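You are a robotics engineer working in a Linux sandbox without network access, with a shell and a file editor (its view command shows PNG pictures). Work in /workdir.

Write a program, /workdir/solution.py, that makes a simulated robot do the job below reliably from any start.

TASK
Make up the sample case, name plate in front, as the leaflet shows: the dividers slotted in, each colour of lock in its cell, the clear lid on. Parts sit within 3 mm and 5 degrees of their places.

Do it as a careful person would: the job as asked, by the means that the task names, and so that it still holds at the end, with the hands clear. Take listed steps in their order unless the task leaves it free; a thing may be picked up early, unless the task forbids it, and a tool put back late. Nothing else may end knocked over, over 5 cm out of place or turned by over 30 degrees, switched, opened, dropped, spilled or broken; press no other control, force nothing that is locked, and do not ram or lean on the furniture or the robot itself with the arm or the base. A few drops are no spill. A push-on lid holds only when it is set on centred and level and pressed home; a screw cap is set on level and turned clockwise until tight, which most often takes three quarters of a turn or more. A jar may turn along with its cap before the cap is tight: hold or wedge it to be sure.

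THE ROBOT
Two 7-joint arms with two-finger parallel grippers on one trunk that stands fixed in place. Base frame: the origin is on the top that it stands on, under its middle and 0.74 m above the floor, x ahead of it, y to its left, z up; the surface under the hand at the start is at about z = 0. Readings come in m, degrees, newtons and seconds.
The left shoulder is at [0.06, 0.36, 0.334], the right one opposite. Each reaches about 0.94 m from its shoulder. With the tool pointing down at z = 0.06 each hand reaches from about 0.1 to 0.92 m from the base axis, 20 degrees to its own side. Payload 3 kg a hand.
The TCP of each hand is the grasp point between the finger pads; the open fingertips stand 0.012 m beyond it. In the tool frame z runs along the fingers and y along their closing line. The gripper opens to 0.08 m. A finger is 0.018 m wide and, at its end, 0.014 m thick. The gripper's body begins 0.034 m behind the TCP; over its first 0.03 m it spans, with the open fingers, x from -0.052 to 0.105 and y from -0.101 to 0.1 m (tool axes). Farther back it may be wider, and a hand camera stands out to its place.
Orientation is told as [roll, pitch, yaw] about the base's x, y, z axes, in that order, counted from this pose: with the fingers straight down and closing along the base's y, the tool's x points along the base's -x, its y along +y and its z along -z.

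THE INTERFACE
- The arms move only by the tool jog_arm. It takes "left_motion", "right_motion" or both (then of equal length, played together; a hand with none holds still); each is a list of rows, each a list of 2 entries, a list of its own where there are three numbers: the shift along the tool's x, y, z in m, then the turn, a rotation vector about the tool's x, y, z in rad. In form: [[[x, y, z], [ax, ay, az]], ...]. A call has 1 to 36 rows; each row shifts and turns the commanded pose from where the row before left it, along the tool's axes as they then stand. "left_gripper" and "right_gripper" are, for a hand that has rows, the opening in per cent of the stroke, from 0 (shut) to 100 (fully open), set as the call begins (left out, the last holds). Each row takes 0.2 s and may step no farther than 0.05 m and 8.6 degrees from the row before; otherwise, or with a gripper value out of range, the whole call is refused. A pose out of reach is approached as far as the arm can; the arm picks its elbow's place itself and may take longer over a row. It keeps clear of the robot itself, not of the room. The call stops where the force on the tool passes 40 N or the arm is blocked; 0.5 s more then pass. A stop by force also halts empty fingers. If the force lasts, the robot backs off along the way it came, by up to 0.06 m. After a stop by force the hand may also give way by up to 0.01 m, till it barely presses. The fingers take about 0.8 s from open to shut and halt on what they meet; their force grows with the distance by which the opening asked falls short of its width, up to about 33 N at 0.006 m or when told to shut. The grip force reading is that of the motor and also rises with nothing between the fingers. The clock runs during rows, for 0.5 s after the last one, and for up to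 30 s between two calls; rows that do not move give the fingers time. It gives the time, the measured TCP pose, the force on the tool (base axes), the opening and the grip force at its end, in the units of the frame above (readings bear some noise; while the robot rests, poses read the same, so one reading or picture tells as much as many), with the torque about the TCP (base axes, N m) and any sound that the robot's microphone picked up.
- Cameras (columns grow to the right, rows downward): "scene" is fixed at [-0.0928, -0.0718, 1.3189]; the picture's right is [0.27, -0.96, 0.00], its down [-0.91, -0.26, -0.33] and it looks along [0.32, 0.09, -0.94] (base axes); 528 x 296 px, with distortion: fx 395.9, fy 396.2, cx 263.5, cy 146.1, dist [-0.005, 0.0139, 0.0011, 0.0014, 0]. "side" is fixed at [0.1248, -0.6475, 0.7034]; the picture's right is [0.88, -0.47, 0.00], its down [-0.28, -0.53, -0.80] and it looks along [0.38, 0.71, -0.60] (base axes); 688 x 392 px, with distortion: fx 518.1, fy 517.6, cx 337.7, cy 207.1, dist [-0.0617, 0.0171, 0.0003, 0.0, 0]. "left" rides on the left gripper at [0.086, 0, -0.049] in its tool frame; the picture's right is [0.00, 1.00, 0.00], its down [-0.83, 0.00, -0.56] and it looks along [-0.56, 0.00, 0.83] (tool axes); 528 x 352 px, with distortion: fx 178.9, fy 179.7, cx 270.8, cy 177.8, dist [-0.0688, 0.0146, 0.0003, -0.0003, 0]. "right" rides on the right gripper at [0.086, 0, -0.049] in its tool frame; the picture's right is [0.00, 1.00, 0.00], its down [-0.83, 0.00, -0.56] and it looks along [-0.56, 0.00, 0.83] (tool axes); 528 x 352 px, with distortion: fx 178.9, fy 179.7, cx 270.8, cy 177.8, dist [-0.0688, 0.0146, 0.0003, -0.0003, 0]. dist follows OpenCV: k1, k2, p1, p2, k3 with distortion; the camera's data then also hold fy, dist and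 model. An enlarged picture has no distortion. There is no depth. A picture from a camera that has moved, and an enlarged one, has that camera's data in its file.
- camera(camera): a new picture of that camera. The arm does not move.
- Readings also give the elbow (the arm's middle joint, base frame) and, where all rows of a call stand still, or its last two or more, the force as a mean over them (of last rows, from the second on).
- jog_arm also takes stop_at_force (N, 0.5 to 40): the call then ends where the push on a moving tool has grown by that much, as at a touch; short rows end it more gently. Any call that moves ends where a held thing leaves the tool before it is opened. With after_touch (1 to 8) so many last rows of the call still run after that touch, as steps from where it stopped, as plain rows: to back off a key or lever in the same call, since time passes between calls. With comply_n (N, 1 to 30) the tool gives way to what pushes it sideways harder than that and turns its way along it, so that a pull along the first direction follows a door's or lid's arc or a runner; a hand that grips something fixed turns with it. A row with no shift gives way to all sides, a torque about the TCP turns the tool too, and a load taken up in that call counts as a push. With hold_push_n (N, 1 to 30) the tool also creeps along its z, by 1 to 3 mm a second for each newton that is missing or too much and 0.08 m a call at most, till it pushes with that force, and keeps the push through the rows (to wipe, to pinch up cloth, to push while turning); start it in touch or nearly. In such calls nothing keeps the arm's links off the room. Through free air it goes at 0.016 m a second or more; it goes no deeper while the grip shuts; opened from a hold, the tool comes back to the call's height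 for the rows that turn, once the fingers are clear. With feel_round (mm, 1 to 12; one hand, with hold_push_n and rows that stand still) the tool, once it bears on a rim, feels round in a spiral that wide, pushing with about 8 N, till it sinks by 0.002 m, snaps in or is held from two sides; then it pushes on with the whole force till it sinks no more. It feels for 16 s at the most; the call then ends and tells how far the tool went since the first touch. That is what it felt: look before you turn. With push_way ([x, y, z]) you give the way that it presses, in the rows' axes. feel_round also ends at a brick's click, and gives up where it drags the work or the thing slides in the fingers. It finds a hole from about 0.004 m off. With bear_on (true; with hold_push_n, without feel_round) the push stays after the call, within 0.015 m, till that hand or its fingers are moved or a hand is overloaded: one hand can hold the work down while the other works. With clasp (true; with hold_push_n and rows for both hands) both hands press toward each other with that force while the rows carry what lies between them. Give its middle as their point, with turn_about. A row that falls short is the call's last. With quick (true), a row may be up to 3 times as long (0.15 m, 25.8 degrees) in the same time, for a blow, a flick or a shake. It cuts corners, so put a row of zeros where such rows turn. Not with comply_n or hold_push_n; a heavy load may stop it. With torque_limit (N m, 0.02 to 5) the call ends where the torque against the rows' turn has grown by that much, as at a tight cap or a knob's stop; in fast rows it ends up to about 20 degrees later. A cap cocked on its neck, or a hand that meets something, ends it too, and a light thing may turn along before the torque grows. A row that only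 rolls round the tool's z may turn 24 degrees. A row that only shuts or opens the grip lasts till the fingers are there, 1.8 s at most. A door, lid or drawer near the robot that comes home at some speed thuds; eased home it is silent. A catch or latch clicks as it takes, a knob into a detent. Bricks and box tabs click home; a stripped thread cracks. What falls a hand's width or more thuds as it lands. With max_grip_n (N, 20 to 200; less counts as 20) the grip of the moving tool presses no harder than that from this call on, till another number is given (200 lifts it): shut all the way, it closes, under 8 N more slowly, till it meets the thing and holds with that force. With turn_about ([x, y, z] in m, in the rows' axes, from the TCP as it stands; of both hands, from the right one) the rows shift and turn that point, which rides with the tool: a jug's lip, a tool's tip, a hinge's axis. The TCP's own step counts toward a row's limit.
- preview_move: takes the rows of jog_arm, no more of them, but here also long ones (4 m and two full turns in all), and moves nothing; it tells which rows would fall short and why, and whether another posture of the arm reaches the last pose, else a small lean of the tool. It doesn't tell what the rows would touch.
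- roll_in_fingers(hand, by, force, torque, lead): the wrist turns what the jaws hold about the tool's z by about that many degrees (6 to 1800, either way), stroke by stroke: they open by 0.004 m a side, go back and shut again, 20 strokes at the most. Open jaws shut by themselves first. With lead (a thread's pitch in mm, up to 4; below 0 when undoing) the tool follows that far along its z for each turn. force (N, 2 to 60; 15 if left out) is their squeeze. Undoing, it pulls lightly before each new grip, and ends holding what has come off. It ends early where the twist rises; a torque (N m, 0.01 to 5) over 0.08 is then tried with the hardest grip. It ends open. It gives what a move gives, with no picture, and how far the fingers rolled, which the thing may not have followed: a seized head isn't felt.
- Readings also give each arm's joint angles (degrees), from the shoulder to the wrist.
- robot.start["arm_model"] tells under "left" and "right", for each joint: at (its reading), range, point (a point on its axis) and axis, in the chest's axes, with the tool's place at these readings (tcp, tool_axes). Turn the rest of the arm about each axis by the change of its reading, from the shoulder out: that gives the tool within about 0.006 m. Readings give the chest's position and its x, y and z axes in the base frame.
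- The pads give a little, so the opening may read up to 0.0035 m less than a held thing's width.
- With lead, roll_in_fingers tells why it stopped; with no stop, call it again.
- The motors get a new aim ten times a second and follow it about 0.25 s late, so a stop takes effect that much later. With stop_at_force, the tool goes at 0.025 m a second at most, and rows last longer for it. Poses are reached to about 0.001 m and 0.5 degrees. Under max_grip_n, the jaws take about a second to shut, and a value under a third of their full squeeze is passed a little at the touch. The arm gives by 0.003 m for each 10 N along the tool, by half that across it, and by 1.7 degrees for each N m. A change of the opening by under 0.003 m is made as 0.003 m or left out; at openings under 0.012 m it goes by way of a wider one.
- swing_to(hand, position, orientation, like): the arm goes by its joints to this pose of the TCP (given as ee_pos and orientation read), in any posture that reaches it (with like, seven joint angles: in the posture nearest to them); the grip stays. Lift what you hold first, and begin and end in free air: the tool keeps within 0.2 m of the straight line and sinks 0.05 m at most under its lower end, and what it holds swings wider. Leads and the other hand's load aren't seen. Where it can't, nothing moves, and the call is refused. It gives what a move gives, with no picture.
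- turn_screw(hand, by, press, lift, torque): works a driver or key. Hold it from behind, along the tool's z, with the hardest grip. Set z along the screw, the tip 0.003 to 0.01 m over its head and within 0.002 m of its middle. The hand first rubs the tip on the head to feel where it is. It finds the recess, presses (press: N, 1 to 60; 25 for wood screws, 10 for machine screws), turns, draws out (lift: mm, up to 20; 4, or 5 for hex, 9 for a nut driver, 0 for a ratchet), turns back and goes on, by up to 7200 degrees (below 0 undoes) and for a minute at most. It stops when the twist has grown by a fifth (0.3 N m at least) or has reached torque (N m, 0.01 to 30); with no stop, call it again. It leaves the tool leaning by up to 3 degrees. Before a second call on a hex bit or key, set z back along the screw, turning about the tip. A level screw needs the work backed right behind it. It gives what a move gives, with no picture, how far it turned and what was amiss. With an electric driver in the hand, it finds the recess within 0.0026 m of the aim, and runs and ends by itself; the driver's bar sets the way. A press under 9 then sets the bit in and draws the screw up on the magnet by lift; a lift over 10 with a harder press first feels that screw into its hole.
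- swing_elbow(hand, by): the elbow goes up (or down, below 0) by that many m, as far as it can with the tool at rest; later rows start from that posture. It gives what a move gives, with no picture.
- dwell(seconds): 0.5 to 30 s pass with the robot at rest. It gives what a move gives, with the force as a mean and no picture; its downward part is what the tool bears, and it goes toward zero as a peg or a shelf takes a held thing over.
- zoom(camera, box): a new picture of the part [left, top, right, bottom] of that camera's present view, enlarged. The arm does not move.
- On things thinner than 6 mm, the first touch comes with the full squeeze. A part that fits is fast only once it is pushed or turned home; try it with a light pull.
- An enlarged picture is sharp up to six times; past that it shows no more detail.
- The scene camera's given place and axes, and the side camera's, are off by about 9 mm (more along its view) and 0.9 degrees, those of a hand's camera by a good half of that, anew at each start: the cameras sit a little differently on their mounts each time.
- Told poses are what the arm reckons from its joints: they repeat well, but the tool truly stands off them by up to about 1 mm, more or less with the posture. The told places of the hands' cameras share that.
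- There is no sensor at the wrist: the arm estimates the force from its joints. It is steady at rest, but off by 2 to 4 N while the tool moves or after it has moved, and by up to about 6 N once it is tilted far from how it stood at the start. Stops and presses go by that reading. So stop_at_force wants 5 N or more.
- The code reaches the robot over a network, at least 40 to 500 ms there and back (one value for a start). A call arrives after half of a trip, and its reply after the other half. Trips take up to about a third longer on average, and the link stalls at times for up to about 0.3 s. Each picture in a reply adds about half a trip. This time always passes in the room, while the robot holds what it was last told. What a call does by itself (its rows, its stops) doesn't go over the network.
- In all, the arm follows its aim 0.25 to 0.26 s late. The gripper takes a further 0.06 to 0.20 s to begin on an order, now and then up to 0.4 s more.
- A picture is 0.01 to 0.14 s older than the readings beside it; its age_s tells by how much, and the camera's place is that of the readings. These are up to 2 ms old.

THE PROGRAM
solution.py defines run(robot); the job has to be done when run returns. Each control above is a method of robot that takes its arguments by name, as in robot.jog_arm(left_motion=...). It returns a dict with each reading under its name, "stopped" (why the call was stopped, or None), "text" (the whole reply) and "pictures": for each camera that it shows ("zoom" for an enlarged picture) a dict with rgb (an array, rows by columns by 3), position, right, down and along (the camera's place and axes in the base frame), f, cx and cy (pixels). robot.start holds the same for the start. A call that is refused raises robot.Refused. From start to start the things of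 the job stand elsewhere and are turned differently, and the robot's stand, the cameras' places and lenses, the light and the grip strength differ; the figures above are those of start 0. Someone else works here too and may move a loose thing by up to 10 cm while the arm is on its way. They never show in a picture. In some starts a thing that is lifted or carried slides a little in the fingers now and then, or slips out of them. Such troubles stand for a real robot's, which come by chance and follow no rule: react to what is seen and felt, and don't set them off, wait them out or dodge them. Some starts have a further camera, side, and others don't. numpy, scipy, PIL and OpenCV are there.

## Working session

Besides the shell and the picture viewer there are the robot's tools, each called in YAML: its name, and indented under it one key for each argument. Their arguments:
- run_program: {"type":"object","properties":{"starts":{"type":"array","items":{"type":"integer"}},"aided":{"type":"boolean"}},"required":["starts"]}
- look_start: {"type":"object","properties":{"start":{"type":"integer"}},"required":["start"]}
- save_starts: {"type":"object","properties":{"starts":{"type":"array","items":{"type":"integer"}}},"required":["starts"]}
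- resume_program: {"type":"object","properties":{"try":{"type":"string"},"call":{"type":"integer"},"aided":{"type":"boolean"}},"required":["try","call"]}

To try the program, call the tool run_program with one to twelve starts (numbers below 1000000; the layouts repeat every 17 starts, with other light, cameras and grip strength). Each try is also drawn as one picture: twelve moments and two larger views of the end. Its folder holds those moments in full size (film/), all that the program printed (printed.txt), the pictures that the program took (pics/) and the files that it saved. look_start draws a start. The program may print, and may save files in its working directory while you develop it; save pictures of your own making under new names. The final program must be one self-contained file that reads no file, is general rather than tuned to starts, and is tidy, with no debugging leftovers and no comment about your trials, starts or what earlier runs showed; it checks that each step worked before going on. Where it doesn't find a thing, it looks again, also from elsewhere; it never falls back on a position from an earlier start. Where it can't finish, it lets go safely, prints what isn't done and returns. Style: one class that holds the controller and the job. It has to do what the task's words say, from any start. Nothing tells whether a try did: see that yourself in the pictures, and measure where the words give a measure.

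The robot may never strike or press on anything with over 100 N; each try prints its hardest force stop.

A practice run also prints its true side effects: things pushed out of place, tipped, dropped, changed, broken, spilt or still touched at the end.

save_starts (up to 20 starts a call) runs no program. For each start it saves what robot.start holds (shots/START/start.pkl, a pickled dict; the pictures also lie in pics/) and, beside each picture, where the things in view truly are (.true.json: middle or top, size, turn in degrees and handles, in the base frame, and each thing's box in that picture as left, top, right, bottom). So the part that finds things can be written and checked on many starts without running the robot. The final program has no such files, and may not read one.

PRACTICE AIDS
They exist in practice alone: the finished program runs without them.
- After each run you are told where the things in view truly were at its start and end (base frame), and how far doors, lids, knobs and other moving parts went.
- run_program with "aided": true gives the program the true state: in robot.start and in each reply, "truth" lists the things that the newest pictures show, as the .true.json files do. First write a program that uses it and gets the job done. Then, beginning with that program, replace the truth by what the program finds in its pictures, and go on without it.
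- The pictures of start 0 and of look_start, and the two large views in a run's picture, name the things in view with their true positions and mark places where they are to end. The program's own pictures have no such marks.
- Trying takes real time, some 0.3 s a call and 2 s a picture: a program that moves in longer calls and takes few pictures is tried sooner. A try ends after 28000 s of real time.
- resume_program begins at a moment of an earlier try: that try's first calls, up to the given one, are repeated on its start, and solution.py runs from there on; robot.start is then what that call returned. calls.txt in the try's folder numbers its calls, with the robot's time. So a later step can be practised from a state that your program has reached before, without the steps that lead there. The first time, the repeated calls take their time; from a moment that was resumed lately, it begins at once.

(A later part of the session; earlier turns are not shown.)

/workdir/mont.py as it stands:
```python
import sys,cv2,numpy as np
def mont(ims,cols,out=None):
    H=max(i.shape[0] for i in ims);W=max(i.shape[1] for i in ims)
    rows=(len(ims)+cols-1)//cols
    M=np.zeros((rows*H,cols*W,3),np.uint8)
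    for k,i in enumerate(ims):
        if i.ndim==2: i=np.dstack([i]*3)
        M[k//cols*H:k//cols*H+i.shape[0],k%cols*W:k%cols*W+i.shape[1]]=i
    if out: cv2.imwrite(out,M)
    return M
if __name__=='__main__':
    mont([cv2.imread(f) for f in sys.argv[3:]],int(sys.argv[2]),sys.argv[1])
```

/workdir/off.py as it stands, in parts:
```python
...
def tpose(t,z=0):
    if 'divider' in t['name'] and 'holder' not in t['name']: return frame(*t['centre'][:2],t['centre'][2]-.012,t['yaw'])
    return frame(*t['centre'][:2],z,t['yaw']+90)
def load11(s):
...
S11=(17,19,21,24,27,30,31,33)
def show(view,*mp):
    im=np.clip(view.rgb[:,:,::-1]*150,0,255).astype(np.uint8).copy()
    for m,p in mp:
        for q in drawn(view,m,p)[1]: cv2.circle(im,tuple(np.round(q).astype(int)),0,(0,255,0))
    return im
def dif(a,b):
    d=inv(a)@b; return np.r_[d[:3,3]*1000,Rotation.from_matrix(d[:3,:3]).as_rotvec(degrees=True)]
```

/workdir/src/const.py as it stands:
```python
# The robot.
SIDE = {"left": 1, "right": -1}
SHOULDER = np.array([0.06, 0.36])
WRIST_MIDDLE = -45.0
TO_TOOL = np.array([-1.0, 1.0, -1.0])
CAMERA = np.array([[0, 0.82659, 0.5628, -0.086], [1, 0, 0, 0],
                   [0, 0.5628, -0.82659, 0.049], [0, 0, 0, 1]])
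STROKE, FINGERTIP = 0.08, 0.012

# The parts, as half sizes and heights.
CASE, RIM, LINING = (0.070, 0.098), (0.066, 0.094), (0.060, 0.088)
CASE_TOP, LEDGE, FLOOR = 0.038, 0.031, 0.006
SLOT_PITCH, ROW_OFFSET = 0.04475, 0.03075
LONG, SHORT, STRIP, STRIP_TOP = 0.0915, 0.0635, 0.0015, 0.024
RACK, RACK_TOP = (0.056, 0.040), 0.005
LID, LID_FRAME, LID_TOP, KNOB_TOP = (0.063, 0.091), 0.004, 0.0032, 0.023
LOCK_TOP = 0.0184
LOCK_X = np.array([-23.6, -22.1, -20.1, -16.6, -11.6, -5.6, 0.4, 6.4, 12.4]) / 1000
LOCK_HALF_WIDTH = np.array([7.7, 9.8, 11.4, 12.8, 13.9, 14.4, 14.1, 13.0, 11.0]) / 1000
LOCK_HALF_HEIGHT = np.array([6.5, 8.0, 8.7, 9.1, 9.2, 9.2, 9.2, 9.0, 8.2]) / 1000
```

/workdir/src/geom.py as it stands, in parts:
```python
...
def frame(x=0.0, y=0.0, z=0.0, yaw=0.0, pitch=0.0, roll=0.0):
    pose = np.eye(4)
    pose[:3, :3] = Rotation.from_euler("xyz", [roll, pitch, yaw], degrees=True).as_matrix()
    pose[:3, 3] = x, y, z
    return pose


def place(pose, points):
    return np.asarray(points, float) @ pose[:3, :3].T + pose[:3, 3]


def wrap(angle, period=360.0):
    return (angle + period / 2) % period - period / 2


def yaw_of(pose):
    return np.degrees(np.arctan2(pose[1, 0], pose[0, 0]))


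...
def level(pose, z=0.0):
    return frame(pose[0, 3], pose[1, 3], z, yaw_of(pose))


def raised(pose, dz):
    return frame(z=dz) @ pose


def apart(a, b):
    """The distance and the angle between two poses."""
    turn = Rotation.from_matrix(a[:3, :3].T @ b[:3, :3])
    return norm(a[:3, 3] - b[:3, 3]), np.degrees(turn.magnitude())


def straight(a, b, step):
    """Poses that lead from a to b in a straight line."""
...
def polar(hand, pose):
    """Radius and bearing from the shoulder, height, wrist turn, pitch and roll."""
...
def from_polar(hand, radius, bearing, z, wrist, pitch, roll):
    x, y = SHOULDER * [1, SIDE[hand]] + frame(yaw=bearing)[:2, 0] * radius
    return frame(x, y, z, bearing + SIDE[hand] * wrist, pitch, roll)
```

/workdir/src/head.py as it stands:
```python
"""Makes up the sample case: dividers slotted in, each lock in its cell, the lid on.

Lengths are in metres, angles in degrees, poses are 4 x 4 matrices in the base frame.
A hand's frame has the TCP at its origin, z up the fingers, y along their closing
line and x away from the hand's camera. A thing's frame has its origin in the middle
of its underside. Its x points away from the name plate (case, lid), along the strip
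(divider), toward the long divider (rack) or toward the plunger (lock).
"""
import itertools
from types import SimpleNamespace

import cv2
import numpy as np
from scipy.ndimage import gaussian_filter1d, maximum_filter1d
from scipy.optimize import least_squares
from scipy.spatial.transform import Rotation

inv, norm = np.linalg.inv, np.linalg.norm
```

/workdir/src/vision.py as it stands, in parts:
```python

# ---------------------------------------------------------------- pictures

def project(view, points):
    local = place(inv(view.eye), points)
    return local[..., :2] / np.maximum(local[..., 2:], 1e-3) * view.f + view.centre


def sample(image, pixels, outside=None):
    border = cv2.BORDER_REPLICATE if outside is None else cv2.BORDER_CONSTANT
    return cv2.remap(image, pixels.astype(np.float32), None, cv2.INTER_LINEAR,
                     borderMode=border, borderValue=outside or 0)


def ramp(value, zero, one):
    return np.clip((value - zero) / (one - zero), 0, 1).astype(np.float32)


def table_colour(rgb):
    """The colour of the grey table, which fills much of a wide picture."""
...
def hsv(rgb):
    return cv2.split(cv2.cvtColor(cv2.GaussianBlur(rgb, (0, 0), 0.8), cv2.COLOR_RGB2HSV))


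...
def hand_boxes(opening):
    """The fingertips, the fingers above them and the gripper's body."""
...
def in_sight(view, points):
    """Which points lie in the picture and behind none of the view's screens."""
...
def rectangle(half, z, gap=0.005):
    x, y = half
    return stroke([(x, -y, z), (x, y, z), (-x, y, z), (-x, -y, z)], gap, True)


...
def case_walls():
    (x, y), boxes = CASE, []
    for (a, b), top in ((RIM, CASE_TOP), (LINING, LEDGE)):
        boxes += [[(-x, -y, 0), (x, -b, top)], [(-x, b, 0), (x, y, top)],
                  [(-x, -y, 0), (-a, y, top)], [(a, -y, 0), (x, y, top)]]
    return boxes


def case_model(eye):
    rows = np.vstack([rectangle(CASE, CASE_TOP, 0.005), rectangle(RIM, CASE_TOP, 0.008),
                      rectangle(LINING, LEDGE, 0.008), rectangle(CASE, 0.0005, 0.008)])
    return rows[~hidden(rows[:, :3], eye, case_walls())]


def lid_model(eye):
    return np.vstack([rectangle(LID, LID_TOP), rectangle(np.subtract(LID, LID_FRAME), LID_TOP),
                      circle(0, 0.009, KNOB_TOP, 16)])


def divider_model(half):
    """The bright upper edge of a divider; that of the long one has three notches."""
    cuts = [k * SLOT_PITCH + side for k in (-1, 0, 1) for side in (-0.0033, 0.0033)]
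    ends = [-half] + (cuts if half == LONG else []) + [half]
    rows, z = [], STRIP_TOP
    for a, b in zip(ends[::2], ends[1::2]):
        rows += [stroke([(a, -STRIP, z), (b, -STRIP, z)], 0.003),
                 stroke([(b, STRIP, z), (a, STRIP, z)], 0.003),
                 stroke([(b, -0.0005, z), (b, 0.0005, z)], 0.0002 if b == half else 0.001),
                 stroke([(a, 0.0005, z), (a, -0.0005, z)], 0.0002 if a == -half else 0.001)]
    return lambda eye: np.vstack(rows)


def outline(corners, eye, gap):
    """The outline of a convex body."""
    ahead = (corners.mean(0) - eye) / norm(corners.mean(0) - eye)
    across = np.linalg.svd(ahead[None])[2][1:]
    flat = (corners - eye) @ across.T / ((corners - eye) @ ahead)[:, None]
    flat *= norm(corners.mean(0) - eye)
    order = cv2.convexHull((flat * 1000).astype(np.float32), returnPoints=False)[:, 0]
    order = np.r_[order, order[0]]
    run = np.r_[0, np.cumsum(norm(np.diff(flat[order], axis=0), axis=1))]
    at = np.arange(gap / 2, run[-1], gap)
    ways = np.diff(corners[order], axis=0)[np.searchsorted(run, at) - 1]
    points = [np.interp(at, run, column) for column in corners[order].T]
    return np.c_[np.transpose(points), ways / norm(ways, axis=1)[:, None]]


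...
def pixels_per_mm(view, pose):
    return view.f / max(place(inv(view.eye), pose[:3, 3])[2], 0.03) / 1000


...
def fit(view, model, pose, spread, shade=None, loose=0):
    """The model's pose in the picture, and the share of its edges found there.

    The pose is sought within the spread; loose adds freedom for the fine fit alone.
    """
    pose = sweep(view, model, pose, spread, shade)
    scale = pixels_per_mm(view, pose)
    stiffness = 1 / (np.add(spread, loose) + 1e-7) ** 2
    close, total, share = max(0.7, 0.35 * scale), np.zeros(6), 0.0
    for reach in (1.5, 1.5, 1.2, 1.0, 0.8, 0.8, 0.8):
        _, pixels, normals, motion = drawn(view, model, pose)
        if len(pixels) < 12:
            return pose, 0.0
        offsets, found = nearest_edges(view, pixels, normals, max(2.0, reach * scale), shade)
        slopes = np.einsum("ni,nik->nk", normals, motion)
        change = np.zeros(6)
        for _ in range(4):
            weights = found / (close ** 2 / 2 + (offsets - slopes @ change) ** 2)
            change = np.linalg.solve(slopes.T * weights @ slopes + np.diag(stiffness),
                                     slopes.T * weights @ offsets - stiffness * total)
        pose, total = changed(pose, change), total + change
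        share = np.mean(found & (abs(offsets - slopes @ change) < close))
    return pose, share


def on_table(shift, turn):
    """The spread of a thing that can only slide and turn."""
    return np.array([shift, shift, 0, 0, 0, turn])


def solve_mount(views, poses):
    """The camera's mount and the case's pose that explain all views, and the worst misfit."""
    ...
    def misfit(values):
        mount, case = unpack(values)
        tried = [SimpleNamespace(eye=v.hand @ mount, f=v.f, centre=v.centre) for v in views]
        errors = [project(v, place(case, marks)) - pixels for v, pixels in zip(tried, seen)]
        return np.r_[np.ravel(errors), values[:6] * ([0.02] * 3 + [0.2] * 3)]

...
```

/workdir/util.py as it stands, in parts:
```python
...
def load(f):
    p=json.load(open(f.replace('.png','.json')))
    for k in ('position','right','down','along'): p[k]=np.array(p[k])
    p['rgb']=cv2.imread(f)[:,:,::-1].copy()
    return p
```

```bash
cd /workdir && python3 - <<'E'
s=open('src/vision.py').read()
s=s.replace('''    across = np.linalg.svd(ahead[None])[2][1:]
    flat = (corners - eye) @ across.T / ((corners - eye) @ ahead)[:, None]
''','''    across = np.linalg.svd(ahead[None])[2][1]
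    flat = (corners - eye) @ np.c_[across, np.cross(across, ahead)]
    flat /= ((corners - eye) @ ahead)[:, None]
''')
s=s.replace('''def case_model(eye):''','''def case_outline(eye):
    corners = itertools.product((-CASE[0], CASE[0]), (-CASE[1], CASE[1]), (0, CASE_TOP))
    return outline(np.array(list(corners)), eye, 0.005)


def case_model(eye):''')
s=s.replace('''def divider_model(half):''','''def lid_outline(eye):
    inner = rectangle(np.subtract(LID, LID_FRAME), LID_TOP / 2, 0.008) * [1, 1, 1, -1, -1, -1]
    return np.vstack([rectangle(LID, LID_TOP / 2, 0.008), inner])


def divider_model(half):''')
open('src/vision.py','w').write(s)
E
cat >> src/const.py <<'E'
RACK_SLOTS = (-0.048, -0.016, 0.016, 0.048)
HUES = {"red": 0, "orange": 21, "yellow": 47, "green": 133, "blue": 225, "purple": 267}

E
cat > src/find.py <<'E'

# ---------------------------------------------------------------- finding things
# A shade tells for each pixel, from 0 to 1, how much it looks like some material.

def wood(view):
    hue, saturation, _ = hsv(view.rgb)
    return ramp(abs(wrap(hue - 28)), 30, 20) * ramp(saturation, 0.1, 0.3)


def brass(view):
    hue, saturation, _ = hsv(view.rgb)
    return ramp(hue, 30, 35) * ramp(hue, 70, 62) * ramp(saturation, 0.1, 0.4)


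def pale(view):
    return np.log(view.rgb.min(2) + 0.15)


def dye(view, colour):
    hue, saturation, value = hsv(view.rgb)
    if colour == "black":
        return ramp(value, 0.7, 0.5) * ramp(saturation, 0.3, 0.2)
    if colour == "white":
        size = int(pixels_per_mm(view, level(view.hand)) * 36) + 1
        ground = cv2.morphologyEx(value, cv2.MORPH_OPEN, np.ones((size, size)))
        return ramp(value / np.maximum(ground, 0.85), 1.1, 1.3) * ramp(saturation, 0.2, 0.12)
    depth = (0.45, 0.7) if colour == "orange" else (0.12, 0.28)
    return ramp(abs(wrap(hue - HUES[colour])), 14, 8) * ramp(saturation * value, *depth)


def plan_view(view, image, around, reach, z, cell):
    """The image as seen from above at the height z, and the place of each of its pixels."""
    steps = np.arange(-round(reach / cell), round(reach / cell) + 1) * cell
    x, y = np.meshgrid(around[0] + steps, around[1] + steps, indexing="ij")
    points = np.dstack([x, y, 0 * x + z])
    return sample(image, project(view, points), 0), points


def scan(view, shade, z, pattern, around, reach, yaws, cell=0.002):
    """Scores and poses of the best matches of a pattern of rectangles (sign, x, half sizes)."""
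    radius = max(np.hypot(abs(x) + a, b) for _, x, a, b in pattern)
    plan, points = plan_view(view, shade, around, reach + radius, z, cell)
    grid = plan_view(view, shade, (0, 0), radius, 0, cell)[1]
    scores = []
    for yaw in yaws:
        u, v, _ = np.moveaxis(place(frame(yaw=-yaw), grid), -1, 0)
        kernel = 0 * u
        for sign, x, a, b in pattern:
            cover = ramp(np.minimum(a - abs(u - x), b - abs(v)), -cell / 2, cell / 2)
            kernel += cover * (sign - kernel)
        kernel /= np.where(kernel > 0, kernel[kernel > 0].sum(), -kernel[kernel < 0].sum())
        scores.append(cv2.filter2D(plan, -1, np.float32(kernel)))
    turns = np.asarray(yaws)[np.argmax(scores, 0)]
    scores = np.max(scores, 0) * (abs(points[..., :2] - around[:2]).max(2) <= reach)
    matches = []
    while len(matches) < 8 and scores.max() > 0.2:
        best = np.unravel_index(scores.argmax(), scores.shape)
        matches.append((scores[best], frame(*points[best][:2], yaw=turns[best])))
        scores[norm(points - points[best], axis=2) < 0.7 * radius] = 0
    return matches


def fit_case(view, pose, spread, loose=0):
    pose = fit(view, case_outline, pose, spread, wood(view), loose)[0]
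    return fit(view, case_model, pose, np.zeros(6), loose=np.add(spread, loose))


def fit_lid(view, pose, spread, loose=0):
    pose = fit(view, lid_outline, pose, spread, brass(view), loose)[0]
    return fit(view, lid_model, pose, np.zeros(6), loose=np.add(spread, loose))


def fit_divider(view, half, pose, spread, loose=0):
    return fit(view, divider_model(half), pose, spread, pale(view), loose)


def best_of(fits):
    return max(fits, key=lambda found: found[1], default=(None, 0.0))


def find_case(view, around, reach, height=0.0):
    pattern = [(-1, 0, 0.086, 0.114), (1, 0, *CASE), (0.2, 0, 0.052, 0.080)]
    matches = scan(view, wood(view), 0.025, pattern, around, reach, np.arange(-90, 90, 3), 0.003)
    return best_of(fit_case(view, pose, [0.016, 0.016, height, 0, 0, 6]) for _, pose in matches[:3])


def find_lid(view, around, reach):
    pattern = [(sign, 0, LID[0] + out, LID[1] + out)
               for sign, out in ((-1, 0.006), (1, 0.001), (-1, -0.005), (0, -0.01))]
    matches = scan(view, brass(view), LID_TOP, pattern, around, reach, np.arange(-90, 90, 2))
    return best_of(fit_lid(view, pose, on_table(0.006, 3)) for _, pose in matches[:2])


def rack_slot(rack, x):
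    return rack @ frame(x, 0, RACK_TOP, 90)


def find_rack(view, around, reach):
    """The rack with the dividers in it (half length and pose), and how well these fit."""
    pattern = [(-1, 0, 0.070, 0.056), (1, 0, *RACK)]
    fits = []
    for _, rack in scan(view, wood(view), RACK_TOP, pattern, around, reach, range(-90, 90, 3))[:4]:
        dividers, shares = [], [0.0]
        for x in RACK_SLOTS:
            for half in (LONG, SHORT):
                pose, share = fit_divider(view, half, rack_slot(rack, x), [0.02, 0.01, 0, 0, 0, 8])
                if share > 0.8:
                    dividers.append((half, pose))
                    shares.append(share)
                    break
        fits.append(((rack, dividers), sum(shares)))
    return best_of(fits)


def find_locks(view, colour, around, reach):
    """Poses and merits of what looks like the lock of that colour, the best first."""
    pattern = [(-1, 0, 0.031, 0.022), (1, -0.0055, 0.018, 0.011), (1, -0.004, 0.013, 0.014),
               (1, 0.017, 0.0065, 0.0068)]
    shade, fits = dye(view, colour), []
    for score, pose in scan(view, shade, 0.01, pattern, around, reach, range(0, 360, 10))[:5]:
        guesses = [fit(view, lock_model, pose @ turn, on_table(0.006, 14), shade)[0]
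                   for turn in (frame(), frame(-0.006, yaw=180))]
        pose, share = best_of(fit(view, lock_model, guess, on_table(0.002, 6)) for guess in guesses)
        fits.append((pose, share * min(1.0, score / 0.55)))
    return sorted(fits, key=lambda found: -found[1])


def find_leaflet(views):
    """The foot of the leaning leaflets: the nearest long, thin, dark line across the table."""
    pattern = [(-1, 0, 0.014, 0.16), (0, 0.004, 0.007, 0.16), (1, 0, 0.0015, 0.16)]
    matches = []
    for view in views:
        _, saturation, value = hsv(view.rgb)
        line = cv2.morphologyEx(np.log(value + 0.1), cv2.MORPH_BLACKHAT, np.ones((5, 5)))
        plain = cv2.erode(ramp(saturation, 0.25, 0.15) * ramp(value, 0.4, 0.5), np.ones((7, 7)))
        around = view.eye[:2, 3] + [0.2, 0]
        matches += scan(view, ramp(line, 0.01, 0.06) * plain, 0, pattern, around, 0.22,
                        np.arange(-12, 12.1, 0.75))
    best = max([score for score, _ in matches], default=0)
    return min([pose for score, pose in matches if score > max(0.35, 0.75 * best)],
               key=lambda pose: pose[0, 3], default=None)

E
cat > t1.py <<'E'
from off import *
for s in S11:
    if os.path.exists(f'runs/011_start{s}/mount.pkl'): os.remove(f'runs/011_start{s}/mount.pkl')
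    V,T=load11(s);C=tpose(T['sample case']);M={}
    t=time.time();c0,q=find_case(V[1],[.3,0],.3,.014);print('find',dif(C,c0)[[0,1,2,5]],q,time.time()-t)
    for h in SIDE:
        t=time.time();vs=[v for v in V if v.tag=='calib' and v.side==h]
        R=[fit_case(v,C@frame(.003,-.003,0,1),[.02,.02,.014,0,0,2],loose=[0,0,0,2,2,0]) for v in vs]
        M[h],c,e=solve_mount(vs,[r[0] for r in R])
        print(s,h,np.array([r[1] for r in R]),dif(CAMERA,M[h]),dif(C,c)[[0,1,5]],round(e,2),round(time.time()-t,1))
    pickle.dump(M,open(f'runs/011_start{s}/mount.pkl','wb'))
E
sed -i 's/\[0.02\] \* 3 + \[0.2\] \* 3/[0.02] * 3 + [1.0] * 3/' src/vision.py; python3 t1.py
cat > t2.py <<'E'
from off import *
COL='red orange yellow green blue purple white black'.split()
d3=lambda a,b:(lambda d:np.r_[d[0],d[1],d[5]].round(1))(dif(a,b))
for s in S11:
    V,T=load11(s);t=time.time()
    for v in V: v.rgb=v.rgb/table_colour(v.rgb)
    f=find_leaflet(V[:2]);print(s,'foot',None if f is None else (f[:2,3]*1000,yaw_of(f).round(1)),[round(T[n]['centre'][0]*1000-96.5) for n in T if 'leaflet' in n],end=' ')
    for v in (V[0],V[-1]):
        p,q=find_lid(v,[.3,.1],.3);print('lid',d3(tpose(T['clear case lid']),p),round(q,2),end=' ')
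    print()
    for v in [V[0]]+[v for v in V if v.tag in('rack','divider')]:
        r,q=find_rack(v,[.4,.2],.2);print('  ',v.tag,round(q,2),r and [d3(tpose(T['long divider'])@frame(yaw=180),p) if h==LONG else 's' for h,p in r[1]],end='')
    print();o=''
    for c in COL:
        L=tpose(T[c+' sample lock']);F=find_locks(V[1],c,[.3,0],.26);g=[q for p,q in F if apart(p,L)[0]<.01];b=[q for p,q in F if apart(p,L)[0]>.01]
        F=find_locks([v for v in V if v.tag==c][0],c,L[:2,3],.05)
        o+=f' {c[:3]} {max(g,default=0):.2f}/{max(b,default=0):.2f} {d3(L,F[0][0])} {F[0][1]:.2f}'
    print(o,round(time.time()-t))
E
python3 t2.py | sed 's/array//g; s/  */ /g'
```

```text
find [-4.19 -6.5   0.17  0.19] 0.7884615384615384 0.8902294635772705
17 left [0.88 0.83 0.78] [ 5.28  4.43  0.5  -0.5   0.01 -0.07] [ 1.03 -0.4   0.23] 0.32 0.8
17 right [0.89 0.88 0.8 ] [ 9.01 -1.47  5.55 -0.95 -0.36 -0.13] [ 1.22 -0.12 -0.4 ] 0.23 0.8
find [ 5.58 -2.76 -4.24 -0.3 ] 0.8653846153846154 0.7803113460540771
19 left [0.91 0.91 0.84] [-1.08 -2.91 -2.71  0.16  0.27  0.03] [ 1.01 -0.93 -0.29] 0.38 0.8
19 right [0.9  0.87 0.82] [ 0.77 -1.45 -0.96 -0.34 -0.23  0.03] [ 0.74 -0.19 -0.45] 0.23 0.8
find [ -0.19  -1.58 -13.51 179.74] 0.717948717948718 0.7979512214660645
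21 left [0.88 0.92 0.79] [ -2.69  -0.69 -12.51  -0.12   0.2   -0.26] [0.92 0.47 0.12] 0.42 0.8
21 right [0.93 0.93 0.76] [ 7.09 -0.09 -2.77 -0.38 -0.51 -0.03] [ 0.98 -0.06 -0.12] 0.29 0.8
find [-4.47 -4.62 -2.07 -0.14] 0.7339743589743589 0.7813186645507812
24 left [0.86 0.85 0.74] [ 0.55  4.31 -0.43 -0.14  0.47  0.58] [ 0.21  0.59 -0.74] 0.4 0.8
24 right [0.91 0.86 0.82] [ 0.55 -0.38  0.53 -0.6   0.32  0.44] [ 1.11  0.02 -0.5 ] 0.25 0.8
find [  4.79   0.49 -13.22   0.56] 0.7435897435897436 0.8092389106750488
27 left [0.86 0.87 0.74] [-0.47 -0.01 -9.77  0.46  0.13  0.07] [ 1.   -0.49  0.43] 0.28 0.8
27 right [0.88 0.88 0.78] [ 6.21  0.9   5.28 -0.3   0.19 -0.06] [ 1.12  0.52 -0.09] 0.36 0.8
find [  6.75  -0.1  -13.52   0.09] 0.8589743589743589 0.8067924976348877
30 left [0.88 0.85 0.77] [  0.8   -4.64 -12.35   0.05   0.15   0.09] [ 1.03  0.13 -0.06] 0.23 0.8
30 right [0.84 0.86 0.72] [-0.47 -2.2  -0.8  -0.13  0.02  0.03] [ 0.67  0.75 -0.05] 0.28 0.8
find [-2.12 -1.18 -3.28 -0.04] 0.8696969696969697 0.739799976348877
31 left [0.89 0.88 0.78] [ 0.87 -0.63 -4.38 -0.6   0.08 -0.04] [0.63 0.52 0.05] 0.2 0.8
31 right [0.89 0.92 0.83] [ 6.85  5.81 10.61  0.29 -0.22 -0.07] [ 0.92  0.4  -0.36] 0.15 0.8
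find [-0.51 -2.61  1.33  0.32] 0.9006410256410257 0.8120203018188477
33 left [0.91 0.92 0.79] [ 2.39 -1.67  1.26 -0.47  0.09 -0.11] [-0.08  0.01  0.44] 0.23 0.8
33 right [0.86 0.85 0.77] [-3.91  5.5   1.01 -0.69  0.05  0.14] [0.21 0.19 0.18] 0.15 0.8
17 foot (([542.54, 119.07]), np.float64(0.0)) [542] lid [ 0.4 -0. 0.6] 0.84 lid [-1.2 -0. 0. ] 0.64 
 survey 0.98 [([ 0.6, -1.7, -0.3])] rack 2.92 ['s', 's', ([ 0.5, -0.9, -0.3])] divider 2.87 ['s', 's', ([-0.1, -0.6, -0.2])] divider 2.89 ['s', 's', 's']
 red 0.84/0.24 [ 1.1 -0.2 0.6] 0.89 ora 0.70/0.24 [ 0.8 -0.2 0.6] 0.89 yel 0.73/0.33 [-0.5 -0.2 0.2] 0.78 gre 0.86/0.00 [-0. -0.6 0.5] 0.89 blu 0.87/0.17 [ 0.6 -0.3 0.8] 0.89 pur 0.81/0.00 [ 0.1 -0.1 0.2] 0.89 whi 0.73/0.44 [ 0.5 0.5 -0.4] 0.67 bla 0.88/0.48 [ 0.7 -0.1 -0.1] 0.91 21
19 foot (([552.53, 74.88]), np.float64(0.0)) [552] lid [ 1.2 -1.3 0.1] 0.94 lid [-0.6 0. -0.2] 0.7 
 survey 3.75 ['s', 's', 's', ([-0.1, -1.7, -0.2])] rack 3.96 ['s', 's', 's', ([-0.2, -1.2, -0.1])] divider 4.0 ['s', 's', 's', ([-0.1, -0.9, -0.1])] divider 4.0 ['s', 's', 's', ([-0.4, -0.5, -0.1])]
 red 0.91/0.27 [-0.3 0.1 -0.3] 0.95 ora 0.84/0.00 [ 1.2 -0.1 -0.1] 0.87 yel 0.51/0.32 [ 0.9 -0.7 0.3] 0.86 gre 0.92/0.27 [ 1.1 -0.6 0. ] 0.89 blu 0.86/0.30 [ 1.1 -0.7 -0. ] 0.91 pur 0.94/0.19 [ 0.4 -0.2 0.3] 0.89 whi 0.74/0.42 [ 0.4 -0.8 -0.1] 0.71 bla 0.94/0.52 [ 0.9 -0. -0.3] 0.90 18
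21 foot (([ 490.51, -282.99]), np.float64(0.0)) [502] lid [ 0.8 0.1 -0.6] 0.86 lid [-0.8 -0.1 -0.6] 0.66 
 survey 1.8 ['s', ([ 0.3, -0.5, 0.1])] rack 2.9 ['s', 's', ([ 0.3, -0.5, 0.1])] divider 3.98 ['s', 's', 's', ([-0.3, -0.2, 0.3])] divider 3.86 ['s', 's', 's', ([-0.4, 0.3, 0.2])]
 red 0.85/0.16 [ 0.6 -0.1 0.4] 0.87 ora 0.73/0.00 [ 0.7 -0.2 -0.3] 0.87 yel 0.69/0.27 [ 0.4 -0.3 -0.6] 0.85 gre 0.91/0.00 [ 0.9 -0.3 0.3] 0.85 blu 0.95/0.29 [ 0.9 0.1 -0.3] 0.88 pur 0.85/0.15 [ 0.6 0.1 -0.1] 0.87 whi 0.63/0.46 [1. 0.2 0.2] 0.65 bla 0.87/0.43 [ 1. -0.5 0.6] 0.84 19
24 foot (([545.02, -57.65]), np.float64(-1.5)) [548] lid [-0.4 -0.9 -0.1] 0.89 lid [-0.5 0.4 0.2] 0.65 
 survey 0.0 [] rack 1.89 ['s', ([-0.8, -0.6, -0.3])] divider 1.94 ['s', ([-1. , 0.1, -0.3])] divider 0.95 ['s']
 red 0.83/0.30 [-0.1 0.2 0.2] 0.87 ora 0.84/0.00 [-0.2 -0.4 -0.5] 0.87 yel 0.54/0.27 [ 0. 0.6 -0.6] 0.85 gre 0.78/0.00 [-0.2 0. -0.3] 0.87 blu 0.86/0.23 [ 0.8 -0.3 -0.5] 0.90 pur 0.76/0.15 [-0.2 0.4 -0.5] 0.83 whi 0.66/0.46 [-0.3 0.5 -1.7] 0.62 bla 1.00/0.45 [0.2 0.8 0.2] 0.90 20
27 foot (([ 489.58, -278.93]), np.float64(0.8)) [494, 492] lid [1.9 0.6 0.7] 0.93 lid [0.1 1. 0.1] 0.61 
 survey 0.0 [] rack 1.97 ['s', ([ 0.6, -1.3, -0. ])] divider 3.97 ['s', 's', 's', ([ 0.1, -0.4, 0.1])] divider 3.63 ['s', 's', 's', ([-0.4, -0.3, -0. ])]
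 red 0.82/0.20 [1.3 0.1 0.4] 0.85 ora 0.85/0.15 [ 0.3 -0.5 -0.4] 0.88 yel 0.58/0.46 [ 0.5 -0.3 0.1] 0.79 gre 0.91/0.15 [ 1.3 0.1 -0.1] 0.87 blu 0.86/0.16 [ 1.2 0.1 -0.1] 0.87 pur 0.83/0.25 [ 1. -0.3 0.5] 0.89 whi 0.68/0.46 [ 0.5 -0.4 0.4] 0.56 bla 0.86/0.58 [ 1.5 -0.2 0.5] 0.87 21
30 foot (([540.55, 105.75]), np.float64(-0.8)) [542] lid [ 1.2 -1.2 0. ] 0.86 lid [1.1 0.1 0.2] 0.57 
 survey 2.98 ['s', 's', ([-0.8, -1. , -0.2])] rack 3.81 ['s', 's', 's', ([-0.2, -0.8, -0.2])] divider 4.0 ['s', 's', 's', ([-0.8, -0.8, -0.2])] divider 3.9 ['s', 's', 's', ([-0.5, -0.4, -0.3])]
 red 0.94/0.00 [ 1.1 0. -0.2] 0.88 ora 0.90/0.00 [ 1.2 -0.3 -0.4] 0.88 yel 0.66/0.17 [ 0.9 0. -0.1] 0.78 gre 0.90/0.17 [-0.7 0.5 0.2] 0.97 blu 0.89/0.44 [ 1.2 -0.8 -0.5] 0.89 pur 0.84/0.27 [ 1.5 -0.1 0.1] 0.90 whi 0.59/0.49 [ 0.9 -0.3 -0.7] 0.63 bla 0.49/0.75 [ 0.6 -0.2 -0.2] 0.87 17
31 foot (([547.96, 204.94]), np.float64(0.8)) [550] lid [ -0.1 0.3 -179.8] 0.91 lid [ 0.2 0.7 -179.8] 0.65 
 survey 3.64 ['s', 's', 's', ([1.6, 0.5, 0.6])] rack 2.95 ['s', 's', ([ 0.6, -0.2, 0.5])] divider 3.99 ['s', 's', 's', ([0.5, 0.3, 0.7])] divider 3.94 ['s', 's', 's', ([0.1, 0.7, 0.6])]
 red 0.82/0.00 [ 0.7 -0.3 0.2] 0.89 ora 0.76/0.14 [ 0.8 -0.3 0.5] 0.80 yel 0.69/0.21 [ 0.9 0.2 -0.5] 0.77 gre 0.85/0.00 [0.5 0. 0.8] 0.86 blu 0.87/0.34 [ 0.5 -0.3 0.7] 0.88 pur 0.81/0.00 [ 0.6 -0.8 0.2] 0.84 whi 0.59/0.41 [ 0.4 0.1 -0.4] 0.66 bla 0.89/0.54 [ 1. -0.3 0.2] 0.91 19
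33 foot (([540.58, 41.99]), np.float64(0.8)) [542] lid [ 0.7 -0.6 0.3] 0.98 lid [-0.6 -0.5 0.1] 0.68 
 survey 3.91 ['s', 's', 's', ([ 1.1, -0.9, -0.1])] rack 3.97 ['s', 's', 's', ([ 0.4, -1. , -0.1])] divider 4.0 ['s', 's', 's', ([ 0.3, -0.4, 0.1])] divider 4.0 ['s', 's', 's', ([-0.4, -0.1, -0. ])]
 red 0.89/0.00 [ 0.9 -0.7 0.3] 0.91 ora 0.75/0.23 [1. 0.1 0.6] 0.87 yel 0.68/0.35 [ 0.9 -0.5 0.2] 0.79 gre 0.92/0.00 [ 1.1 0.5 -0.1] 0.91 blu 0.83/0.26 [ 0.4 0.6 -0.9] 0.84 pur 0.89/0.00 [ 1.3 -0.7 0.4] 0.89 whi 0.69/0.47 [0.9 0. 0.2] 0.67 bla 0.90/0.44 [ 0.7 -0. 0.6] 0.91 19
```

```bash
cd /workdir && python3 - <<'E'
s=open('src/vision.py').read()
a=s.index('def lid_model');b=s.index('def divider_model')
s=s[:a]+'''def lid_model(eye):
    """Both borders of the brass frame, each at the height at which the eye sees it."""
    inner = rectangle(np.subtract(LID, LID_FRAME), LID_TOP) * [1, 1, 1, -1, -1, -1]
    rows = np.vstack([rectangle(LID, LID_TOP), inner])
    rows[np.cross(eye - rows[:, :3], rows[:, 3:])[:, 2] > 0, 2] = 0
    return rows


'''+s[b:]
s=s.replace('max(0.7, 0.35 * scale)','max(0.7 if shade is None else 1.1, 0.35 * scale)')
open('src/vision.py','w').write(s)
s=open('src/find.py').read().replace('lid_outline','lid_model');open('src/find.py','w').write(s)
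E
cat > t2.py <<'E'
from off import *
d3=lambda a,b:(lambda d:np.r_[d[0],d[1],wrap(d[5],180)].round(1))(dif(a,b));ims=[]
for s in S11:
    V,T=load11(s);t=time.time()
    for v in V: v.rgb=v.rgb/table_colour(v.rgb)
    for v in (V[0],V[-1]):
        p,q=find_lid(v,[.3,.1],.3);print('lid',d3(tpose(T['clear case lid']),p),round(q,2),end=' ')
    for v in [V[0]]+[v for v in V if v.tag in('rack','divider')]:
        r,q=find_rack(v,[.4,.2],.2);print('  ',v.tag,round(q,2),end='')
        if s==24 and v.tag!='survey': ims.append(show(v,*[(divider_model(h),p) for h,p in r[1]],(lambda e:rectangle(RACK,.005),r[0])))
    print()
    if s in(24,27,30):
        v=[v for v in V if v.tag=='white'][0];ims.append(cv2.resize(show(v,(lock_model,find_locks(v,'white',T['white sample lock']['centre'],.05)[0][0]))[88:265,132:396],None,fx=2,fy=2))
mont(ims,3,'v/a.png')
E
python3 t2.py | sed 's/array//g; s/  */ /g'
```

```text
lid [ 0. -0.2 0.6] 0.83 lid [-0.3 -0. 0.1] 0.6 survey 3.98 rack 3.87 divider 3.96 divider 3.81
lid [ 0.9 -1.2 0.2] 0.82 lid [0.1 0.1 0. ] 0.56 survey 3.91 rack 3.96 divider 4.0 divider 4.0
lid [ 0.5 0.1 -0.6] 0.8 lid [-0.1 -0. -0.5] 0.83 survey 3.99 rack 3.97 divider 4.0 divider 4.0
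lid [-0.9 -0.6 -0.1] 0.75 lid [0.5 0.4 0.2] 0.56 survey 3.99 rack 3.95 divider 3.99 divider 3.98
lid [1.3 0.6 0.8] 0.89 lid [0.2 1.1 0.3] 0.56 survey 2.88 rack 3.95 divider 4.0 divider 3.79
lid [ 1.2 -1. 0. ] 0.98 lid [1.6 0.1 0.1] 0.42 survey 3.99 rack 3.97 divider 4.0 divider 3.95
lid [-0. -0.4 0.4] 0.88 lid [-0.7 0.7 0.2] 0.61 survey 4.0 rack 3.93 divider 4.0 divider 3.8
lid [ 0.4 -1. 0.3] 0.74 lid [ 0.1 -0.5 0.2] 0.71 survey 3.95 rack 3.98 divider 4.0 divider 4.0
```

View /workdir/v/a.png

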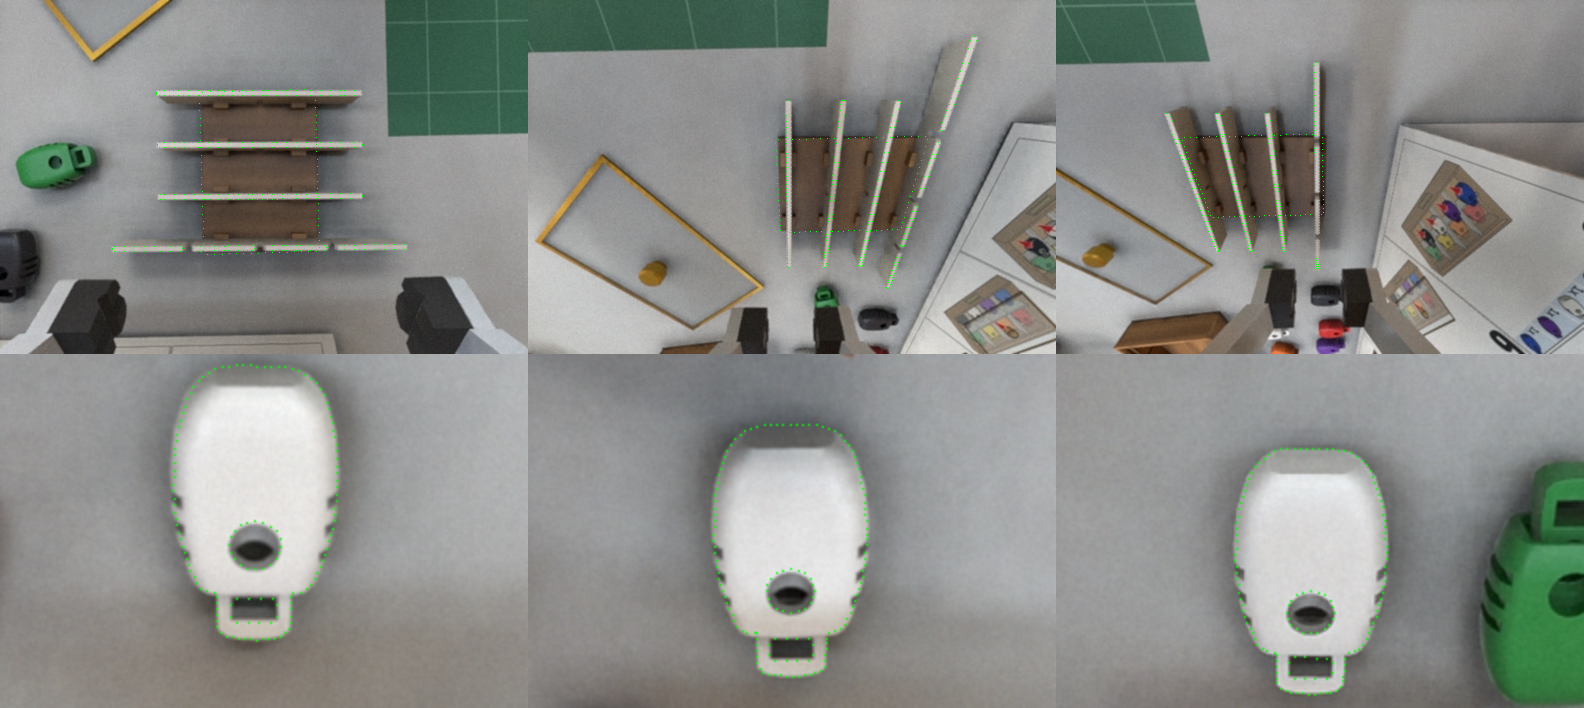

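```bash
cd /workdir && cat >> src/const.py <<'E'
# What the leaflet shows, as seen from the name plate: the back row, then the front row.
PLAN = ("red", "orange", "yellow", "green", "blue", "purple", "white", "black")

# The leaflets lean back behind the parts.
LEAFLET_SLOPE, LEAFLET_TOP = 0.53, 0.28

# How the hands work.
HAND_OUTLINE = np.array([(x, side * y, z) for side in (1, -1) for x, y, z in (
    (0.046, 0.012, 0.034), (0.012, 0.096, 0.034), (-0.012, 0.096, 0.034), (-0.105, 0.03, 0.034),
    (0.03, 0.055, 0.034), (-0.06, 0.05, 0.034), (0.009, 0.033, -FINGERTIP),
    (0.06, 0.04, 0.11), (0.06, 0.04, 0.2))])
CRUISE, HOVER = 0.075, 0.056
LOOKOUTS = ((0.41, -0.06), (0.41, 0.2), (0.28, 0.08), (0.28, -0.15), (0.3, 0.33), (0.4, -0.3))

E
cat > src/job.py <<'E'

# ---------------------------------------------------------------- places in the case

def cell(index):
    return frame(ROW_OFFSET * (1 if index < 4 else -1), SLOT_PITCH * (1.5 - index % 4), FLOOR)


def seat(index):
    """Half the length and the pose of a divider: the long one, then the short ones."""
    if index == 0:
        return LONG, frame(0, 0, FLOOR, 90)
    return SHORT, frame(0, SLOT_PITCH * (2 - index), FLOOR)


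def divider_box(half):
    return [[(-half, -STRIP, 0), (half, STRIP, STRIP_TOP)]]


def facing_like(pose, other):
    """Of the two ways round of a symmetric thing, the one nearer to the other pose."""
    return pose if pose[:3, 0] @ other[:3, 0] >= 0 else pose @ frame(yaw=180)


def patch(pose, half, z=0.0):
    return place(pose, [(x * half[0], y * half[1], z) for x in (1, -1) for y in (1, -1)])


def gap(pose, boxes, points):
    """The least distance from boxes at that pose to the points; below 0 within them."""
    local, boxes = place(inv(pose), points)[:, None], np.asarray(boxes)
    outside = np.maximum(boxes[:, 0] - local, local - boxes[:, 1])
    return np.min(outside.max(2), initial=1.0)


class SampleCaseJob:
    """The controller of both arms, and the job. A step that fails raises RuntimeError."""

    def __init__(self, robot):
        self.robot = robot
        self.state = dict(robot.start)
        self.hand = "right"
        self.aim = {hand: self.pose(hand) for hand in SIDE}
        self.mount, self.white, self.balked = {}, {}, []
        self.load = None
        self.case = self.case_home = self.lid = self.rack = self.leaflet = None
        self.locks = {}
        self.slotted = set()

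    # ------------------------------------------------------------ moving

    def pose(self, hand=None):
        hand = hand or self.hand
        roll, pitch, yaw = self.state[f"{hand}_orientation"]
        return frame(*self.state[f"{hand}_ee_pos"], yaw, pitch, roll)

    def opening(self):
        return self.state[f"{self.hand}_opening"]

    def follow(self, poses, opening=None, rest=0, **options):
        """Leads the hand through the poses; tells whether nothing stopped it."""
        hand, poses = self.hand, poses + poses[-1:] * rest
        if opening is not None:
            options[f"{hand}_gripper"] = float(opening / STROKE * 100)
        for first in range(0, len(poses), 36):
            rows = []
            for pose in poses[first:first + 36]:
                step, self.aim[hand] = inv(self.aim[hand]) @ pose, pose
                turn = Rotation.from_matrix(step[:3, :3]).as_rotvec()
                rows.append([(step[:3, 3] * TO_TOOL).tolist(), (turn * TO_TOOL).tolist()])
            self.state.update(self.robot.jog_arm(**{f"{hand}_motion": rows}, **options))
            if self.state["stopped"]:
                self.state.update(self.robot.dwell(seconds=1.0), stopped=self.state["stopped"])
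                self.aim[hand] = self.pose()
                break
        if self.load and self.opening() < self.load.least:
            self.load = None
            raise RuntimeError("it slipped out of the fingers")
        return not self.state["stopped"]

    def move(self, target, step=0.02, **options):
        return self.follow(straight(self.aim[self.hand], target, step), **options)

    def feel(self, target, force=8.0, step=0.003):
        """Moves gently until a touch; tells how far above the target the hand ends."""
        self.move(target, step, stop_at_force=force)
        return self.pose()[2, 3] - target[2, 3]

    def fingers(self, opening):
        self.follow([self.aim[self.hand]], opening, rest=4)

    def rise(self):
        aim = self.aim[self.hand]
        if aim[2, 3] < CRUISE - 0.001:
            self.move(raised(aim, CRUISE - aim[2, 3]), 0.008)

    def arrive(self, target, tolerance=0.0004):
        """Takes out what is left between the hand and the target after a move."""
        for _ in range(3):
            distance, angle = apart(self.pose(), target)
            if distance < tolerance and angle < 750 * tolerance:
                return
            self.aim[self.hand] = self.pose()
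            self.move(target, 0.01, rest=2)
        distance, angle = apart(self.pose(), target)
        if distance > 0.004 or angle > 2.5:
            self.aim[self.hand] = self.pose()
            self.balked.append((self.hand, target))
            raise RuntimeError(f"the {self.hand} hand does not get there")

    def travel(self, target, opening=None):
        """Up, round the shoulder, clear of the leaflets, and down to the target."""
        hand, start = self.hand, self.aim[self.hand]
        stations = []
        if norm((target - start)[:2, 3]) > 0.015 or apart(start, target)[1] > 10:
            a, b = polar(hand, start), polar(hand, target)
            a[2], b[2] = max(a[2], CRUISE), max(b[2], CRUISE)
            count = int(max(apart(start, target)[0] / (0.025 if self.load else 0.035),
                            abs(b - a)[[1, 3, 4, 5]].sum() / 7.5)) + 1
            for values in np.linspace(a, b, count + 1):
                station = from_polar(hand, *values)
                while self.leaflet_gap(station) < 0.015:
                    station = raised(station, 0.004)
                stations.append(station)
        stations = [start] + stations + [target]
        poses = [pose for a, b in zip(stations, stations[1:])
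                 for pose in straight(a, b, 0.012 if a is start or b is target else 0.045)]
        if not self.follow(poses, opening, rest=3):
            raise RuntimeError(f"the {hand} hand was stopped: {self.state['stopped']}")
        self.arrive(target, 0.0025)

    def leaflet_gap(self, pose):
        """How far a hand at that pose, with what it holds, stays in front of the leaflets."""
        if self.leaflet is None:
            return 1.0
        points = np.vstack([HAND_OUTLINE, self.load.outline]) if self.load else HAND_OUTLINE
        x, _, z = place(inv(self.leaflet) @ pose, points).T
        return np.min((LEAFLET_SLOPE * z - x)[z < LEAFLET_TOP], initial=1.0)

    def strain(self, hand, pose):
        """Zero where the hand is at ease; grows toward its limits and the robot's own body."""
        radius, _, _, wrist, _, _ = polar(hand, pose)
        points = place(pose, HAND_OUTLINE)[:, :2]
        excess = [0.32 - radius, radius - 0.74, (abs(wrist - WRIST_MIDDLE) - 140) / 600,
                  0.065 - norm(points, axis=1).min(),
                  0.13 - norm(points - SHOULDER * [1, -SIDE[hand]], axis=1).min()]
        excess += [0.03 for other, where in self.balked
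                   if other == hand and np.all(np.less(apart(pose, where), (0.07, 25)))]
        return np.maximum(excess, 0).sum()

    def choose(self, options, poses_of=lambda pose: [pose]):
        """Takes the hand, and gives the option, that suit best; earlier options win a tie."""
        def cost(choice):
            hand, rank = choice
            strain = max(self.strain(hand, pose) for pose in poses_of(options[rank]))
            return strain + 0.004 * (hand != self.hand) + 0.002 * rank / len(options)

        hands = [self.hand] if self.load or self.hand not in self.mount else list(self.mount)
        hand, rank = min(itertools.product(hands, range(len(options))), key=cost)
        self.use(hand)
        return options[rank]

    def use(self, hand):
        if hand != self.hand:
            self.park()
            self.hand = hand

    def park(self):
        self.rise()
        self.travel(from_polar(self.hand, 0.42, 25 * SIDE[self.hand], 0.34, 0, 0, 0))

    # ------------------------------------------------------------ holding

    def grasp(self, grip, width, outline):
        """Goes down to the grip and shuts on a thing of that width and outline."""
        above = raised(grip, self.aim[self.hand][2, 3] - grip[2, 3] - 0.006)
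        self.move(above, 0.004, rest=1)
        self.arrive(above, 0.0006)
        if self.feel(grip, step=0.004) > 0.0025:
            raise RuntimeError("the fingers met something on the way down")
        self.fingers(0.0)
        least = max(0.0009, width - 0.005)
        if not least < self.opening() < width + 0.003:
            raise RuntimeError("the fingers did not get hold of it")
        self.load = SimpleNamespace(width=width, least=least, origin=self.pose(),
                                    outline=place(inv(grip), outline))

    def release(self, play=0.006):
        width, self.load = self.load.width, None
        self.fingers(width + play)
        self.rise()

    def let_go(self):
        """Sets what is held down where it was taken, or else below, and lifts the hand."""
        try:
            if self.load and self.load.origin is not None:
                self.rise()
                self.travel(raised(self.load.origin, 0.025))
                self.arrive(raised(self.load.origin, 0.014))
                self.feel(self.load.origin)
        except RuntimeError:
            if self.load:
                self.feel(level(self.pose(), self.load.origin[2, 3]))
        if self.load or (self.opening() > 0.0009 and self.pose()[2, 3] < HOVER - 0.003):
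            self.load = None
            self.fingers(min(STROKE, self.opening() + 0.006))
        self.rise()

    def slide(self, touch, end, depth):
        """Presses shut fingertips on a lock and leads it along."""
        self.travel(raised(touch, 0.022), 0.0)
        self.arrive(raised(touch, 0.018), 0.0005)
        if self.feel(raised(touch, 0.002)) > 0.002:
            raise RuntimeError("the fingertips met something above the lock")
        self.move(raised(touch, -depth), 0.0015)
        self.move(raised(end, -depth), 0.003, stop_at_force=20, rest=2)
        self.rise()

    # ------------------------------------------------------------ looking

    def look(self, points):
        """An enlarged picture of the points by the hand's camera, with the table's grey as 1."""
        hand, mount = self.hand, self.mount.get(self.hand, CAMERA)
        lens = self.robot.start["pictures"][hand]
        size = np.array(lens["rgb"].shape[1::-1], float)
        pixels = np.clip(project(SimpleNamespace(eye=self.pose() @ mount, f=lens["f"], centre=(
            lens["cx"], lens["cy"])), points), 0, size)
        extent = size * np.clip((np.ptp(pixels, axis=0) / size).max(), 1 / 6, 1)
        corner = np.clip((pixels.min(0) + pixels.max(0) - extent) / 2, 0, size - extent)
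        box = np.r_[corner, np.minimum(corner + extent, size)].tolist()
        picture = self.robot.zoom(camera=hand, box=box)["pictures"]["zoom"]
        rgb = np.asarray(picture["rgb"], np.float32)
        rgb = rgb / self.white.setdefault(hand, table_colour(rgb))
        _, saturation, value = hsv(rgb)
        grey = (saturation < 0.1) & (value > 0.5)
        if grey.mean() > 0.08:
            rgb = rgb / np.median(rgb[grey], 0)
        pose = self.pose()
        axes = np.transpose([picture[name] for name in ("right", "down", "along")])
        pose[:3, :3] = Rotation.from_matrix(axes @ CAMERA[:3, :3].T).as_matrix()
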